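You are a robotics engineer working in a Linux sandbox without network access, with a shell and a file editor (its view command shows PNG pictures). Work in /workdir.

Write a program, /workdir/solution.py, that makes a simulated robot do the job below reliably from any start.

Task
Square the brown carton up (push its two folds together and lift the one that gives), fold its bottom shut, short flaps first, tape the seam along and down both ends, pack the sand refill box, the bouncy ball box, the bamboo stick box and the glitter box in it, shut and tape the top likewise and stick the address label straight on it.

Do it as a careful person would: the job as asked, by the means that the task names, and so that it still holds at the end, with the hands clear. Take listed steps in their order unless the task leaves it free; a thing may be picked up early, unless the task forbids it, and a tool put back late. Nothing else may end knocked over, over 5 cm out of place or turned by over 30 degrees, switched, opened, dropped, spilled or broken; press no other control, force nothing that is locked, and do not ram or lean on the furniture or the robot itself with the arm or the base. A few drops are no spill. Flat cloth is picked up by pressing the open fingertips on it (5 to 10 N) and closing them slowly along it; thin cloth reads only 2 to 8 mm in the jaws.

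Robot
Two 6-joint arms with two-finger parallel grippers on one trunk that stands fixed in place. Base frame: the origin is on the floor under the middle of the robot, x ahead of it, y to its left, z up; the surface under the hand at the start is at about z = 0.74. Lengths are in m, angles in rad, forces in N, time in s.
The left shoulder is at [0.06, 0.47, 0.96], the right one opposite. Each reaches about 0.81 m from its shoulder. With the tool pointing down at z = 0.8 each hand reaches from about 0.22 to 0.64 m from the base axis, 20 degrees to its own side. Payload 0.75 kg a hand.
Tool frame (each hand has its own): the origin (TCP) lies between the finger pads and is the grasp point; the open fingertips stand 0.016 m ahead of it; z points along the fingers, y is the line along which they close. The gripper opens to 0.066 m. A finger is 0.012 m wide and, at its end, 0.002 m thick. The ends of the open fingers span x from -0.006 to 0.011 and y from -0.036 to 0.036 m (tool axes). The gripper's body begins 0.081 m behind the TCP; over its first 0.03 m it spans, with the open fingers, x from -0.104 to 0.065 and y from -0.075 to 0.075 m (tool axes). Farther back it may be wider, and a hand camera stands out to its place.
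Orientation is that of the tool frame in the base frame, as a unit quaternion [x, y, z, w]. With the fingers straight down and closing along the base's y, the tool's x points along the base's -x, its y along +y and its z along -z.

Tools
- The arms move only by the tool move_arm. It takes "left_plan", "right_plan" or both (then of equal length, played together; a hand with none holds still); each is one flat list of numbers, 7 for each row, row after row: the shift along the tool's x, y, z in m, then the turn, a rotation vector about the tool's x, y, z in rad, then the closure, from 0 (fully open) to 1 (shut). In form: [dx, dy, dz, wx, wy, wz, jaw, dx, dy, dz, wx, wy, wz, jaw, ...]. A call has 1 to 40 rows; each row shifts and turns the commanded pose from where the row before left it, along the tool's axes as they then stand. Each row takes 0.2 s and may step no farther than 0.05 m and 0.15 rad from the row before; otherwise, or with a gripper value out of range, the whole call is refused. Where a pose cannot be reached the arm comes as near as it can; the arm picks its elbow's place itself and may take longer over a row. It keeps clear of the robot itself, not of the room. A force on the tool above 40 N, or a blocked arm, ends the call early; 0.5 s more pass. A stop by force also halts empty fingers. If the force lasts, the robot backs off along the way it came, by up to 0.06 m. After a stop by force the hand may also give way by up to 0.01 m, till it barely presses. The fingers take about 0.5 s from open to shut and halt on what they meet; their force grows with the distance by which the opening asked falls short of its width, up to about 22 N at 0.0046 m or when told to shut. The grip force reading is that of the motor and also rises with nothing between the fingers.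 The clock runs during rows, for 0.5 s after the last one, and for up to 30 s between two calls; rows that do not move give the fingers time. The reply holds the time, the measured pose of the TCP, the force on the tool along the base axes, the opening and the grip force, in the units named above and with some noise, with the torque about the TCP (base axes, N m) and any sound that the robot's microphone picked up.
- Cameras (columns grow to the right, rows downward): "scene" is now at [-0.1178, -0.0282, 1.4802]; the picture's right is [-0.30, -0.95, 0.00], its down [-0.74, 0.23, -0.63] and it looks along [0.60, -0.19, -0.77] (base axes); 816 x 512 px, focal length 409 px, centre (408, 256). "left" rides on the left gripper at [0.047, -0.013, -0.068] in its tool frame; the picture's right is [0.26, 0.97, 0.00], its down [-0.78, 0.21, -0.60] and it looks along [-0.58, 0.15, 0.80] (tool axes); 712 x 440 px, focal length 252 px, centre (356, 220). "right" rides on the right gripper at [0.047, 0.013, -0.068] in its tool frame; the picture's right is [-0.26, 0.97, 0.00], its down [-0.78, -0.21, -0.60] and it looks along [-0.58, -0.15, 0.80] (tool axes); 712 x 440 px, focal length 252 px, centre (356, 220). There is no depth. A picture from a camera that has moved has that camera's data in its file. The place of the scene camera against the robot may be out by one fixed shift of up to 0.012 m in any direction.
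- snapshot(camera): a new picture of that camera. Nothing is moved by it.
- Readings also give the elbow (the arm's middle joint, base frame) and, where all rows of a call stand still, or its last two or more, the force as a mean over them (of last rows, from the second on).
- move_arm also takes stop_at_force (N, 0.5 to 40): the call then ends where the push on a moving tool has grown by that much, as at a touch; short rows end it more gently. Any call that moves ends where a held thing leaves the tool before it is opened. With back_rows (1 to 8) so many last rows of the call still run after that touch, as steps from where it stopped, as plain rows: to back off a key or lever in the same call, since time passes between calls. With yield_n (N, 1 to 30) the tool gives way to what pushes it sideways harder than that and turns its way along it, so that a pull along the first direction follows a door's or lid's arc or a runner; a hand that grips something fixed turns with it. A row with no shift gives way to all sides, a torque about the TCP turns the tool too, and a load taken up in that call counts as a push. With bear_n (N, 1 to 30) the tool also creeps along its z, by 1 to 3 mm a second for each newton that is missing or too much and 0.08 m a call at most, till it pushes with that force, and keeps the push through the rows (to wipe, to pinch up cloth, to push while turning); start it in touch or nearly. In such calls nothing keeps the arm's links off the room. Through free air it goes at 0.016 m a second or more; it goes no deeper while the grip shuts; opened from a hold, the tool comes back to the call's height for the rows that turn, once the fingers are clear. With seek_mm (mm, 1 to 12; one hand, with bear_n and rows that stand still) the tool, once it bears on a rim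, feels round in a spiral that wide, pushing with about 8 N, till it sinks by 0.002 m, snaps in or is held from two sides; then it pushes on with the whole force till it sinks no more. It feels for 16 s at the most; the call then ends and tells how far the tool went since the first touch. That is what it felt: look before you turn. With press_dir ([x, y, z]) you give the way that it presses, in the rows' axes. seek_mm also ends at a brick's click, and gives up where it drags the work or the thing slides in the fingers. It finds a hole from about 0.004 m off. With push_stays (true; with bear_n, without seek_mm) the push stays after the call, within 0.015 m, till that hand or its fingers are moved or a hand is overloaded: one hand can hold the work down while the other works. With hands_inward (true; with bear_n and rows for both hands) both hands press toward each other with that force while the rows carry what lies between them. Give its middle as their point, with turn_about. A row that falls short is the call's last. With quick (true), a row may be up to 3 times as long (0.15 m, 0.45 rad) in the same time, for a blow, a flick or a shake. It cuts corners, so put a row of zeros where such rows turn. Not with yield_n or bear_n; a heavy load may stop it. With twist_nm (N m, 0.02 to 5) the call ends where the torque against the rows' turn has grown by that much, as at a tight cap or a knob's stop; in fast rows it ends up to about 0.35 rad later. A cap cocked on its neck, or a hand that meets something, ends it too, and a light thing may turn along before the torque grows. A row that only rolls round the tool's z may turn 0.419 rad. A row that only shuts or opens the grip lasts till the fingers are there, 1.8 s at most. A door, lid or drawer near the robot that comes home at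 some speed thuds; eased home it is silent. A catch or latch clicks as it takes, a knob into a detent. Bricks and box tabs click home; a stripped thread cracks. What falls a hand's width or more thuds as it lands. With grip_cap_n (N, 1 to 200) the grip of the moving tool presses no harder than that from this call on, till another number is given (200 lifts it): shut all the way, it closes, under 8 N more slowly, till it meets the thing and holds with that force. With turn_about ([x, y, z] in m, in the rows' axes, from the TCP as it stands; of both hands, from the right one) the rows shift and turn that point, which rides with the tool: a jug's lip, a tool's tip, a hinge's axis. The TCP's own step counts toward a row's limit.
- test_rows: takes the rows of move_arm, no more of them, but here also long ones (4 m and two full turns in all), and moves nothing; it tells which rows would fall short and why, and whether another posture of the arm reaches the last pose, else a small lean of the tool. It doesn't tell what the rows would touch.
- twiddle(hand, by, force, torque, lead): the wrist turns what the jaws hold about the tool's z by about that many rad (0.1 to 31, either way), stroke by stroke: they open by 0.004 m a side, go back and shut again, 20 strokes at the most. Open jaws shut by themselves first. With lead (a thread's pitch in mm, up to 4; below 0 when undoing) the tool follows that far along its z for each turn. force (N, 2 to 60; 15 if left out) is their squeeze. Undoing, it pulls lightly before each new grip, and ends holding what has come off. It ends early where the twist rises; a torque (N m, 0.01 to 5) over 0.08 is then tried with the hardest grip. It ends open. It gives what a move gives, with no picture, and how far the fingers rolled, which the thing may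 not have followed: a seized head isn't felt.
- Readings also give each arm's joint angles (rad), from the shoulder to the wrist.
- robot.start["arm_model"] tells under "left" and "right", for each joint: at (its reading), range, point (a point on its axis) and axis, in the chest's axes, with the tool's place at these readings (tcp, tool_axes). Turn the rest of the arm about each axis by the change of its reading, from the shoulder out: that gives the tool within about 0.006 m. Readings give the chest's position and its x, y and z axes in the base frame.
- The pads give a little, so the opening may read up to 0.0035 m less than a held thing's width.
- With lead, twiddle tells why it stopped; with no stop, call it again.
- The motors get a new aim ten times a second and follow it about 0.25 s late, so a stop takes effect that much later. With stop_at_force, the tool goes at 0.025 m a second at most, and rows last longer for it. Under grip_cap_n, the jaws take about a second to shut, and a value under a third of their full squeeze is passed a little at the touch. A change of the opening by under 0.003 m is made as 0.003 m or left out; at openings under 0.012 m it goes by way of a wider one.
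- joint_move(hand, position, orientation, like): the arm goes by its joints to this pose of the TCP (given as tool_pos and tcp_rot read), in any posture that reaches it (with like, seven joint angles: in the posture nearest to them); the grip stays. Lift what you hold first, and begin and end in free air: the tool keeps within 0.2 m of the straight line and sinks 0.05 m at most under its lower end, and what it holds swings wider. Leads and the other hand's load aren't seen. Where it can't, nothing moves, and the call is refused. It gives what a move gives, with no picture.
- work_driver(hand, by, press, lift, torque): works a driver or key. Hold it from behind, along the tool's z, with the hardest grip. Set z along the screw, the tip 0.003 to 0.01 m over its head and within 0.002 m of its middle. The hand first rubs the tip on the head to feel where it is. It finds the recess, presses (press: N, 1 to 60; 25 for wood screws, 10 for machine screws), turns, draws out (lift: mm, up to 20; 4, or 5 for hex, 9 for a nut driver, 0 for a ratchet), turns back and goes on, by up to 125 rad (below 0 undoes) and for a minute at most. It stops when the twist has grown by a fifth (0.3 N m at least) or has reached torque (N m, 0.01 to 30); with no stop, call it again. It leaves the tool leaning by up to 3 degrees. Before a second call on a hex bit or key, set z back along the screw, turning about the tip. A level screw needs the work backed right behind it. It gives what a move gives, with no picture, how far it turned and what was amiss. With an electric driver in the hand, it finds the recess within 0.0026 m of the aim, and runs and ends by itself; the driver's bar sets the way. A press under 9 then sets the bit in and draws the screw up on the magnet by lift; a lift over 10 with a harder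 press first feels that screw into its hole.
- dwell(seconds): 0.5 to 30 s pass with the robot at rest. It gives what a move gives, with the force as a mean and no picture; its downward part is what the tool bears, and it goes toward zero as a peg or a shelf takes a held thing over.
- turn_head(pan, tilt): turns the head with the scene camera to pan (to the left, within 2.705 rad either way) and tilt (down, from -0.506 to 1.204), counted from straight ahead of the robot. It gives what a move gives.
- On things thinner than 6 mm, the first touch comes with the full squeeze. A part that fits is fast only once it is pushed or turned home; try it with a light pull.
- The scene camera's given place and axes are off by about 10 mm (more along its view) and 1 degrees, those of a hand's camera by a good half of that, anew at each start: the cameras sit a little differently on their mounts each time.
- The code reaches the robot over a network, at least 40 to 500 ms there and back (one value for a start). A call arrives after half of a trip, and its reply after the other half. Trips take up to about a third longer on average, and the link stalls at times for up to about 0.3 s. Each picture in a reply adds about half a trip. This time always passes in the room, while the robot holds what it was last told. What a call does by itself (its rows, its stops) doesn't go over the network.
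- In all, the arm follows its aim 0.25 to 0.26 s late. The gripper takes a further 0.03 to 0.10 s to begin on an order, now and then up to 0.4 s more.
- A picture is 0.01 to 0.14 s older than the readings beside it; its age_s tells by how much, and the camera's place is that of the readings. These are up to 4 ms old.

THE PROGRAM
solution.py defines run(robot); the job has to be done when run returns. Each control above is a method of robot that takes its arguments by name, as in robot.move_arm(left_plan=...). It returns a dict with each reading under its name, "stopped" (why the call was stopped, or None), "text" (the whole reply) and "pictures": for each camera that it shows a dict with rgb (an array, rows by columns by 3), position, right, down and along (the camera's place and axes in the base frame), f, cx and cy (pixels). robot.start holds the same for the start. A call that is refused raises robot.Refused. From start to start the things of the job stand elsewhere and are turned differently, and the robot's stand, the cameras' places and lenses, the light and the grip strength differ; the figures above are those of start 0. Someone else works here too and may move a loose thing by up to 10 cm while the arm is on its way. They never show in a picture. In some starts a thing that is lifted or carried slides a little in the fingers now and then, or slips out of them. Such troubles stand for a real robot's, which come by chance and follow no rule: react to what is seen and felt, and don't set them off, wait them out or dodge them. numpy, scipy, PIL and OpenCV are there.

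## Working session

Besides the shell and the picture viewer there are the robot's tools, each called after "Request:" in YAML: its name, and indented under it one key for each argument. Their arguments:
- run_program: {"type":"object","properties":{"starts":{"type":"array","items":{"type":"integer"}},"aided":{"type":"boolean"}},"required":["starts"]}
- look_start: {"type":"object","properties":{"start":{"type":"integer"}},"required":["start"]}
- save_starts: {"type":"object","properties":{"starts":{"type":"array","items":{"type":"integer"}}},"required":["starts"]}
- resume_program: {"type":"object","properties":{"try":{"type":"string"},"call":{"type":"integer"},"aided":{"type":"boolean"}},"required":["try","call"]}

Start 0 reads:
t: 0.0
left_tool_pos: [0.3439, 0.0847, 1.0018]
left_tcp_rot: [0.0, 1.0, 0.005, -0.003]
left_force: [0.8, 0.7, 0.1]
left_wrist_torque: [-0.03, 0.0, -0.03]
left_opening: 0.0661
left_grasp_force: 0.0
left_joint angles: [0.935, 0.438, 0.0, 1.148, 0.0, 1.569, 0.935]
left_elbow: [0.1671, 0.324, 1.2057]
right_tool_pos: [0.3161, -0.1593, 1.0699]
right_tcp_rot: [-0.001, 1.0, -0.005, -0.003]
right_force: [0.5, -0.6, 0.2]
right_wrist_torque: [0.0, -0.03, 0.0]
right_opening: 0.0661
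right_grasp_force: 0.0
right_joint angles: [0.881, 0.157, 0.0, 1.339, -0.002, 1.658, 0.88]
right_elbow: [0.1271, -0.3882, 1.2467]
chest position: [-0.0001, 0.0001, 0.9601]
chest axes: [[1.0, 0.0004, 0.0], [-0.0004, 1.0, 0.0], [0.0, 0.0, 1.0]]
head pan, tilt: [-0.305, 0.885]
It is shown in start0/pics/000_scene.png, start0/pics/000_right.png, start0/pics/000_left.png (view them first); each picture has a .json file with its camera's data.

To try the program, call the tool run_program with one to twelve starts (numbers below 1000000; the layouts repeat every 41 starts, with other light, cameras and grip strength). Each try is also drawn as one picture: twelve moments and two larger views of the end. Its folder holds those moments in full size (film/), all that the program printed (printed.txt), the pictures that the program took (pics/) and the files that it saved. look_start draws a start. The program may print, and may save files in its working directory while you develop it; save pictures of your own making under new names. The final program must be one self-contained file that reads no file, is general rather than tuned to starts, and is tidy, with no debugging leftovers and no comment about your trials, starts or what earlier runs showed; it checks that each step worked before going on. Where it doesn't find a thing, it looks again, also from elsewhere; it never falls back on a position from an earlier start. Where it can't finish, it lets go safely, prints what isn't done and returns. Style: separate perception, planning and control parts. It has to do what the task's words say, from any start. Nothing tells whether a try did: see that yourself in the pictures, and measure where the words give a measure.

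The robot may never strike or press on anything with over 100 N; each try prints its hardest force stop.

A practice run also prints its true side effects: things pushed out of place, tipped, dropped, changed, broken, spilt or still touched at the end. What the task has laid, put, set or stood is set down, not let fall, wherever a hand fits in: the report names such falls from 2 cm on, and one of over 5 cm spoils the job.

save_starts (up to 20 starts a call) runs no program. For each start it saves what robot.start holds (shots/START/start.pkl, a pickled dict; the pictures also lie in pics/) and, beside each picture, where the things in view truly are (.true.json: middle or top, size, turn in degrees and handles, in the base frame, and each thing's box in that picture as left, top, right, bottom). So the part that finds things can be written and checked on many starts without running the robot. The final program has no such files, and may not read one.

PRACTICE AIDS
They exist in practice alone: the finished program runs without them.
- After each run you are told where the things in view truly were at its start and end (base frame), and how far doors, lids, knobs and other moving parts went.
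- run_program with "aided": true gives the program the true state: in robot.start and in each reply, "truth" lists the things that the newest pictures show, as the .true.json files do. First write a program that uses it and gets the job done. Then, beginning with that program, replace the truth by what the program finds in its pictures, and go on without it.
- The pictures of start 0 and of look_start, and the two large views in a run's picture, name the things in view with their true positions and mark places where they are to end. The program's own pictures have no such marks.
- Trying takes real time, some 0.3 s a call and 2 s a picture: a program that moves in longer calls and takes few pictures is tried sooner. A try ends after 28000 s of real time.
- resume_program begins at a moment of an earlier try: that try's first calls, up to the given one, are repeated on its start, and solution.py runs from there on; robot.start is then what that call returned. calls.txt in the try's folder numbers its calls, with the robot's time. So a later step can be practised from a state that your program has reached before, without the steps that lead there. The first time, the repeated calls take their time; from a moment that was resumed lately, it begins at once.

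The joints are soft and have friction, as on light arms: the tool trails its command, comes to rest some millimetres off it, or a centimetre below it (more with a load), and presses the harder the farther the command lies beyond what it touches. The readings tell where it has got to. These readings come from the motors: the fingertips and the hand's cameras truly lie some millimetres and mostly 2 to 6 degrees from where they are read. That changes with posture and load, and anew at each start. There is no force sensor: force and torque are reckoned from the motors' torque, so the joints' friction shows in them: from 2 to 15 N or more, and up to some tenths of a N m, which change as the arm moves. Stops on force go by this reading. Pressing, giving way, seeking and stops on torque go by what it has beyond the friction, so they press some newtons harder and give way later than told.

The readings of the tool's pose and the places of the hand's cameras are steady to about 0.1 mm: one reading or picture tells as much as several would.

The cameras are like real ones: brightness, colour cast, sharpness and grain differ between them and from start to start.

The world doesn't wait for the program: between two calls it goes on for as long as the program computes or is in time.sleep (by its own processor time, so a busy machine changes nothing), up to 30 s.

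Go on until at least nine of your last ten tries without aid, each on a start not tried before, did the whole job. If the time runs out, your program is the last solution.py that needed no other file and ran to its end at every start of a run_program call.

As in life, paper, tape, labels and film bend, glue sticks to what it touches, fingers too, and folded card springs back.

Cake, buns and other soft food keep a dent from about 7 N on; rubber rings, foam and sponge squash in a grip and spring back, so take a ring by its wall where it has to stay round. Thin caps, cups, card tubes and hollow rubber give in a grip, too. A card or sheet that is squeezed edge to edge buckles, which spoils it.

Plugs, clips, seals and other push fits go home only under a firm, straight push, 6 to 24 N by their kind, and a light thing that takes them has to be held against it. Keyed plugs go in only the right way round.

```bash
cd /workdir; ls -laR . | head -50; cat start0/pics/*.json; nproc; free -g; python3 -V; pip list 2>/dev/null
```

```text
.:
total 16
drwxr-xr-x  4 agent agent 4096 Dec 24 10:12 .
drwxr-xr-x 22 root  root  4096 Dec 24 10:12 ..
drwxr-xr-x  2 agent agent 4096 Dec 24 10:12 pics
drwxr-xr-x  3 agent agent 4096 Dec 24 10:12 start0

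./pics:
total 8
drwxr-xr-x 2 agent agent 4096 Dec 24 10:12 .
drwxr-xr-x 4 agent agent 4096 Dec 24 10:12 ..

./start0:
total 12
drwxr-xr-x 3 agent agent 4096 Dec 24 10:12 .
drwxr-xr-x 4 agent agent 4096 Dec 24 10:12 ..
drwxr-xr-x 2 agent agent 4096 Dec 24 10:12 pics

./start0/pics:
total 1540
drwxr-xr-x 2 agent agent   4096 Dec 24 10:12 .
drwxr-xr-x 3 agent agent   4096 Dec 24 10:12 ..
-rw-r--r-- 1 agent agent    197 Jan  1  1970 000_left.json
-rw-r--r-- 1 agent agent 459632 Jan  1  1970 000_left.png
-rw-r--r-- 1 agent agent    200 Jan  1  1970 000_right.json
-rw-r--r-- 1 agent agent 469278 Jan  1  1970 000_right.png
-rw-r--r-- 1 agent agent    200 Jan  1  1970 000_scene.json
-rw-r--r-- 1 agent agent 620200 Jan  1  1970 000_scene.png
{"position": [0.2964, 0.0709, 1.0686], "right": [-0.2567, 0.9664, 0.0113], "down": [0.7798, 0.2001, 0.5931], "along": [0.5709, 0.1611, -0.805], "f": 252.4, "cx": 356.0, "cy": 220.0, "age_s": 0.022}{"position": [0.2687, -0.1462, 1.1368], "right": [0.254, 0.9671, -0.0124], "down": [0.7795, -0.1971, 0.5946], "along": [0.5726, -0.1606, -0.8039], "f": 252.4, "cx": 356.0, "cy": 220.0, "age_s": 0.044}{"position": [-0.1178, -0.0282, 1.4802], "right": [-0.3003, -0.9539, 0.0], "down": [-0.7381, 0.2324, -0.6334], "along": [0.6042, -0.1902, -0.7738], "f": 409.4, "cx": 408.0, "cy": 256.0, "age_s": 0.02}2
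               total        used        free      shared  buff/cache   available
Mem:               3           0           3           0           0           3
Swap:              0           0           0
Python 3.13.15
```

View /workdir/start0/pics/000_scene.png

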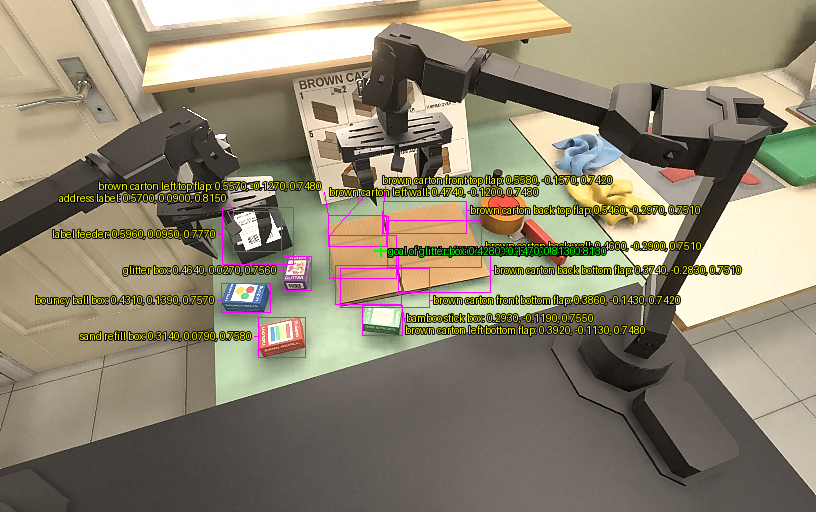

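View /workdir/start0/pics/000_right.png

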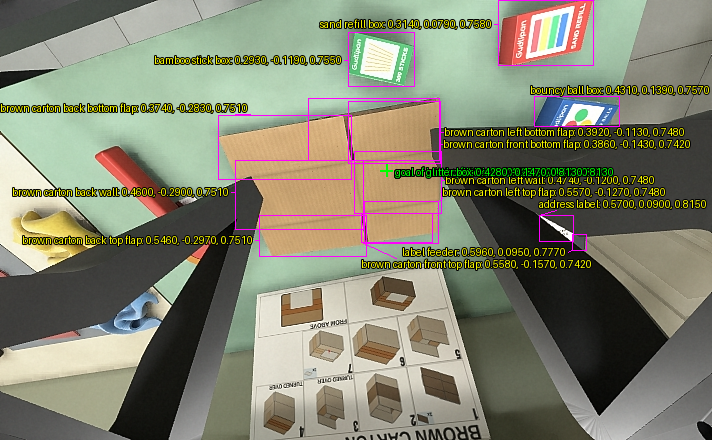

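View /workdir/start0/pics/000_left.png

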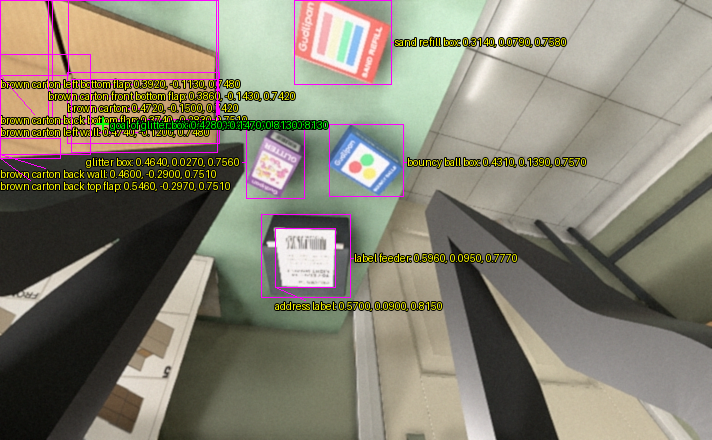

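Request:
save_starts:
  starts: [0,1,2,3,4,5,6,7,8,9,10,11,12,13,14,15,16,17,18,19]

```text
shots/0: start.pkl, pics/000_scene.true.json, pics/000_right.true.json, pics/000_left.true.json
shots/1: start.pkl, pics/000_scene.true.json, pics/000_right.true.json, pics/000_left.true.json
shots/2: start.pkl, pics/000_scene.true.json, pics/000_right.true.json, pics/000_left.true.json
shots/3: start.pkl, pics/000_scene.true.json, pics/000_right.true.json, pics/000_left.true.json
shots/4: start.pkl, pics/000_scene.true.json, pics/000_right.true.json, pics/000_left.true.json
shots/5: start.pkl, pics/000_scene.true.json, pics/000_right.true.json, pics/000_left.true.json
shots/6: start.pkl, pics/000_scene.true.json, pics/000_right.true.json, pics/000_left.true.json
shots/7: start.pkl, pics/000_scene.true.json, pics/000_right.true.json, pics/000_left.true.json
shots/8: start.pkl, pics/000_scene.true.json, pics/000_right.true.json, pics/000_left.true.json
shots/9: start.pkl, pics/000_scene.true.json, pics/000_right.true.json, pics/000_left.true.json
shots/10: start.pkl, pics/000_scene.true.json, pics/000_right.true.json, pics/000_left.true.json
shots/11: start.pkl, pics/000_scene.true.json, pics/000_right.true.json, pics/000_left.true.json
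shots/12: start.pkl, pics/000_scene.true.json, pics/000_right.true.json, pics/000_left.true.json
shots/13: start.pkl, pics/000_scene.true.json, pics/000_right.true.json, pics/000_left.true.json
shots/14: start.pkl, pics/000_scene.true.json, pics/000_right.true.json, pics/000_left.true.json
shots/15: start.pkl, pics/000_scene.true.json, pics/000_right.true.json, pics/000_left.true.json
shots/16: start.pkl, pics/000_scene.true.json, pics/000_right.true.json, pics/000_left.true.json
shots/17: start.pkl, pics/000_scene.true.json, pics/000_right.true.json, pics/000_left.true.json
shots/18: start.pkl, pics/000_scene.true.json, pics/000_right.true.json, pics/000_left.true.json
shots/19: start.pkl, pics/000_scene.true.json, pics/000_right.true.json, pics/000_left.true.json
```

```bash
cd /workdir; python3 -c "
import numpy, scipy, cv2, PIL
print(numpy.__version__, scipy.__version__, cv2.__version__, PIL.__version__)
try:
    import matplotlib; print('mpl')
except Exception as e: print(e)
try:
    import mujoco; print('mujoco')
except Exception as e: print(e)
"; df -h /workdir
```

```text
2.3.5 1.16.1 4.12.0 12.3.0
No module named 'matplotlib'
mujoco
Filesystem      Size  Used Avail Use% Mounted on
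/dev/vda        252G  1.4G   80G   2% /
```

```bash
cd /workdir; ls -R shots/0; cat shots/0/pics/000_scene.true.json; echo; python3 -c "
import pickle, pprint
s=pickle.load(open('shots/0/start.pkl','rb'))
for k,v in s.items():
    if k=='pictures':
        for c,p in v.items(): print(c,{kk:(vv if kk!='rgb' else vv.shape) for kk,vv in p.items()})
    else: print(k,':'); pprint.pprint(v,width=200)
"
```

```text
shots/0:
pics
start.pkl

shots/0/pics:
000_left.json
000_left.png
000_left.true.json
000_right.json
000_right.png
000_right.true.json
000_scene.json
000_scene.png
000_scene.true.json
{"time_s": 0.0, "things": [{"name": "brown carton", "centre": [0.472, -0.15, 0.742], "size": [0.2, 0.101, 0.004], "yaw": -95.0, "tilt": 0, "foot_top_z": [0.74, 0.743]}, {"name": "sand refill box", "centre": [0.314, 0.079, 0.758], "size": [0.05, 0.08, 0.036], "yaw": 177.0, "tilt": 0, "foot_top_z": [0.74, 0.776], "box": [258, 317, 305, 357]}, {"name": "brown carton inside", "top": [0.428, -0.147, 0.813], "size": [0.188, 0.128], "yaw": -95.0}, {"name": "bouncy ball box", "centre": [0.431, 0.139, 0.757], "size": [0.05, 0.08, 0.034], "yaw": 160.0, "tilt": 0, "foot_top_z": [0.74, 0.774], "box": [221, 283, 270, 312]}, {"name": "bamboo stick box", "centre": [0.293, -0.119, 0.755], "size": [0.044, 0.074, 0.03], "yaw": 155.0, "tilt": 0, "foot_top_z": [0.74, 0.77], "box": [362, 305, 402, 335]}, {"name": "glitter box", "centre": [0.464, 0.027, 0.756], "size": [0.046, 0.07, 0.032], "yaw": -107.0, "tilt": 0, "foot_top_z": [0.74, 0.772], "box": [283, 256, 311, 290]}, {"name": "address label", "centre": [0.57, 0.09, 0.815], "size": [0.076, 0.114, 0.0], "yaw": -80.0, "tilt": 0, "foot_top_z": [0.814, 0.816], "box": [233, 211, 281, 251]}, {"name": "brown carton left bottom flap", "centre": [0.392, -0.113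, 0.748], "handles": [[0.363, -0.133, 0.749]], "moves": "turns", "axis": [-0.08, -1.0, 0.03], "pivot": [0.428, -0.116, 0.748], "now": 0.0, "shut_open": [90.0, 0.0], "box": [335, 265, 401, 304]}, {"name": "brown carton front bottom flap", "centre": [0.386, -0.143, 0.742], "handles": [[0.361, -0.109, 0.742]], "moves": "turns", "axis": [0.08, 1.0, 0.0], "pivot": [0.422, -0.146, 0.742], "now": 0.0, "shut_open": [90.0, 0.0], "box": [340, 268, 429, 307]}, {"name": "label feeder", "centre": [0.596, 0.095, 0.777], "size": [0.12, 0.118, 0.075], "yaw": -80.0, "tilt": 0, "foot_top_z": [0.74, 0.815], "box": [222, 207, 293, 264]}, {"name": "brown carton back bottom flap", "centre": [0.374, -0.283, 0.751], "handles": [[0.345, -0.313, 0.751]], "moves": "turns", "axis": [-0.08, -1.0, 0.0], "pivot": [0.41, -0.286, 0.751], "now": 0.0, "shut_open": [90.0, 0.0], "box": [398, 252, 490, 292]}, {"name": "brown carton left wall", "centre": [0.474, -0.12, 0.748], "moves": "turns", "axis": [-1.0, 0.08, 0.0], "pivot": [0.469, -0.19, 0.749], "now": 2.0, "shut_open": [90.0, 0.0], "box": [329, 235, 396, 278]}, {"name": "brown carton back wall", "centre": [0.46, -0.29, 0.751], "moves": "turns", "axis": [-1.0, 0.08, 0.0], "pivot": [0.452, -0.389, 0.749], "now": 178.0, "shut_open": [90.0, 0.0], "box": [387, 220, 481, 267]}, {"name": "brown carton left top flap", "centre": [0.557, -0.127, 0.748], "handles": [[0.584, -0.129, 0.748]], "moves": "turns", "axis": [0.08, 1.0, -0.03], "pivot": [0.521, -0.124, 0.748], "now": 0.0, "shut_open": [90.0, 0.0], "box": [328, 215, 386, 246]}, {"name": "brown carton front top flap", "centre": [0.558, -0.157, 0.742], "handles": [[0.585, -0.16, 0.742]], "moves": "turns", "axis": [-0.08, -1.0, 0.0], "pivot": [0.522, -0.154, 0.742], "now": 0.0, "shut_open": [90.0, 0.0], "box":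 [382, 216, 388, 235]}, {"name": "brown carton back top flap", "centre": [0.546, -0.297, 0.751], "handles": [[0.574, -0.299, 0.751]], "moves": "turns", "axis": [0.08, 1.0, 0.0], "pivot": [0.511, -0.294, 0.751], "now": 0.0, "shut_open": [90.0, 0.0], "box": [383, 201, 466, 233]}]}
stopped :
None
text :
('t: 0.0\n'
 'left_tool_pos: [0.3439, 0.0847, 1.0018]\n'
 'left_tcp_rot: [0.0, 1.0, 0.005, -0.003]\n'
 'left_force: [0.8, 0.7, 0.1]\n'
 'left_wrist_torque: [-0.03, 0.0, -0.03]\n'
 'left_opening: 0.0661\n'
 'left_grasp_force: 0.0\n'
 'left_joint angles: [0.935, 0.438, 0.0, 1.148, 0.0, 1.569, 0.935]\n'
 'left_elbow: [0.1671, 0.324, 1.2057]\n'
 'right_tool_pos: [0.3161, -0.1593, 1.0699]\n'
 'right_tcp_rot: [-0.001, 1.0, -0.005, -0.003]\n'
 'right_force: [0.5, -0.6, 0.2]\n'
 'right_wrist_torque: [0.0, -0.03, 0.0]\n'
 'right_opening: 0.0661\n'
 'right_grasp_force: 0.0\n'
 'right_joint angles: [0.881, 0.157, 0.0, 1.339, -0.002, 1.658, 0.88]\n'
 'right_elbow: [0.1271, -0.3882, 1.2467]\n'
 'chest position: [-0.0001, 0.0001, 0.9601]\n'
 'chest axes: [[1.0, 0.0004, 0.0], [-0.0004, 1.0, 0.0], [0.0, 0.0, 1.0]]\n'
 'head pan, tilt: [-0.305, 0.885]')
t :
0.0
left_tool_pos :
[0.3439, 0.0847, 1.0018]
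left_tcp_rot :
[0.0, 1.0, 0.005, -0.003]
left_force :
[0.8, 0.7, 0.1]
left_wrist_torque :
[-0.03, 0.0, -0.03]
left_opening :
0.0661
left_grasp_force :
0.0
left_joint angles :
[0.935, 0.438, 0.0, 1.148, 0.0, 1.569, 0.935]
left_elbow :
[0.1671, 0.324, 1.2057]
right_tool_pos :
[0.3161, -0.1593, 1.0699]
right_tcp_rot :
[-0.001, 1.0, -0.005, -0.003]
right_force :
[0.5, -0.6, 0.2]
right_wrist_torque :
[0.0, -0.03, 0.0]
right_opening :
0.0661
right_grasp_force :
0.0
right_joint angles :
[0.881, 0.157, 0.0, 1.339, -0.002, 1.658, 0.88]
right_elbow :
[0.1271, -0.3882, 1.2467]
chest position :
[-0.0001, 0.0001, 0.9601]
chest axes :
[[1.0, 0.0004, 0.0], [-0.0004, 1.0, 0.0], [0.0, 0.0, 1.0]]
head pan, tilt :
[-0.305, 0.885]
scene {'position': array([-0.1178, -0.0282,  1.4802]), 'right': array([-0.3003, -0.9539,  0.    ]), 'down': array([-0.7381,  0.2324, -0.6334]), 'along': array([ 0.6042, -0.1902, -0.7738]), 'f': 409.4, 'cx': 408.0, 'cy': 256.0, 'age_s': 0.02, 'rgb': (512, 816, 3)}
right {'position': array([ 0.2687, -0.1462,  1.1368]), 'right': array([ 0.254 ,  0.9671, -0.0124]), 'down': array([ 0.7795, -0.1971,  0.5946]), 'along': array([ 0.5726, -0.1606, -0.8039]), 'f': 252.4, 'cx': 356.0, 'cy': 220.0, 'age_s': 0.044, 'rgb': (440, 712, 3)}
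left {'position': array([0.2964, 0.0709, 1.0686]), 'right': array([-0.2567,  0.9664,  0.0113]), 'down': array([0.7798, 0.2001, 0.5931]), 'along': array([ 0.5709,  0.1611, -0.805 ]), 'f': 252.4, 'cx': 356.0, 'cy': 220.0, 'age_s': 0.022, 'rgb': (440, 712, 3)}
arm_model :
{'left': {'at': [0.93585, 0.43878, 0.0, 1.14755, -0.00017, 1.56835, 0.93497],
          'axis': [[0.0, 0.0, -1.0], [0.8051, 0.5932, 0.0], [0.0, 0.0, 0.0], [0.8051, 0.5932, 0.0], [-0.5931, 0.805, 0.0156], [0.8051, 0.5932, 0.0003], [0.0077, -0.0108, 0.9999]],
          'point': [[0.06, 0.47, -0.0481], [0.06, 0.47, 0.0], [0.06, 0.47, 0.0], [0.1676, 0.324, 0.2463], [0.2862, 0.163, 0.2431], [0.3455, 0.0825, 0.2416], [0.3447, 0.0836, 0.1368]],
          'range': [[-3.05433, 3.05433], [-1.81514, 1.22173], [0.0, 0.0], [0.03491, 3.10669], [-3.05433, 3.05433], [-1.8326, 2.19911], [-3.05433, 3.05433]],
          'slides': [False, False, False, False, False, False, False],
          'tcp': [0.3441, 0.0846, 0.0419],
          'tool_axes': [[-1.0, 0.0, 0.0069], [0.0001, 0.9999, 0.0108], [-0.0069, 0.0108, -0.9999]]},
 'right': {'at': [0.88209, 0.15708, 0.0, 1.33849, -0.00157, 1.65789, 0.87965],
           'axis': [[0.0, 0.0, 1.0], [-0.772, 0.6356, 0.0], [0.0, 0.0, 0.0], [-0.772, 0.6356, 0.0], [0.6338, 0.7698, 0.0752], [-0.7719, 0.6357, -0.0016], [-0.0063, -0.0102, -0.9999]],
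           'point': [[0.06, -0.47, -0.048], [0.06, -0.47, 0.0], [0.06, -0.47, 0.0], [0.1272, -0.3884, 0.287], [0.254, -0.2344, 0.302], [0.3174, -0.1574, 0.3095], [0.3167, -0.1585, 0.2048]],
           'range': [[-3.05433, 3.05433], [-1.81514, 1.22173], [0.0, 0.0], [0.03491, 3.10669], [-3.05433, 3.05433], [-1.8326, 2.19911], [-3.05433, 3.05433]],
           'slides': [False, False, False, False, False, False, False],
           'tcp': [0.3162, -0.1594, 0.1098],
           'tool_axes': [[-1.0, -0.0014, 0.0055], [-0.0015, 0.9999, -0.0102], [-0.0055, -0.0102, -0.9999]]}}
```

Request:
save_starts:
  starts: [20,21,22,23,24,25,26,27,28,29,30]

```text
shots/20: start.pkl, pics/000_scene.true.json, pics/000_right.true.json, pics/000_left.true.json
shots/21: start.pkl, pics/000_scene.true.json, pics/000_right.true.json, pics/000_left.true.json
shots/22: start.pkl, pics/000_scene.true.json, pics/000_right.true.json, pics/000_left.true.json
shots/23: start.pkl, pics/000_scene.true.json, pics/000_right.true.json, pics/000_left.true.json
shots/24: start.pkl, pics/000_scene.true.json, pics/000_right.true.json, pics/000_left.true.json
shots/25: start.pkl, pics/000_scene.true.json, pics/000_right.true.json, pics/000_left.true.json
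shots/26: start.pkl, pics/000_scene.true.json, pics/000_right.true.json, pics/000_left.true.json
shots/27: start.pkl, pics/000_scene.true.json, pics/000_right.true.json, pics/000_left.true.json
shots/28: start.pkl, pics/000_scene.true.json, pics/000_right.true.json, pics/000_left.true.json
shots/29: start.pkl, pics/000_scene.true.json, pics/000_right.true.json, pics/000_left.true.json
shots/30: start.pkl, pics/000_scene.true.json, pics/000_right.true.json, pics/000_left.true.json
```

```bash
cd /workdir; mkdir -p v; cat > mont.py <<'E'
import sys
from PIL import Image
def mont(files, cols, out, scale=1.0, crop=None):
    ims=[Image.open(f).convert('RGB') for f in files]
    if crop: ims=[i.crop(crop) for i in ims]
    w=int(max(i.width for i in ims)*scale);h=int(max(i.height for i in ims)*scale)
    rows=(len(ims)+cols-1)//cols
    M=Image.new('RGB',(w*cols,h*rows))
    for k,i in enumerate(ims):
        M.paste(i.resize((int(i.width*scale),int(i.height*scale)),Image.LANCZOS),((k%cols)*w,(k//cols)*h))
    M.save(out)
if __name__=='__main__':
    mont(sys.argv[4:],int(sys.argv[2]),sys.argv[1],float(sys.argv[3]))
E
python3 -c "
from mont import *
mont([f'shots/{i}/pics/000_scene.png' for i in range(6)],2,'v/a.png')
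mont([f'shots/0/pics/000_right.png'],1,'v/b.png',4,(230,240,490,440))
"
```

```text
(no output)
```

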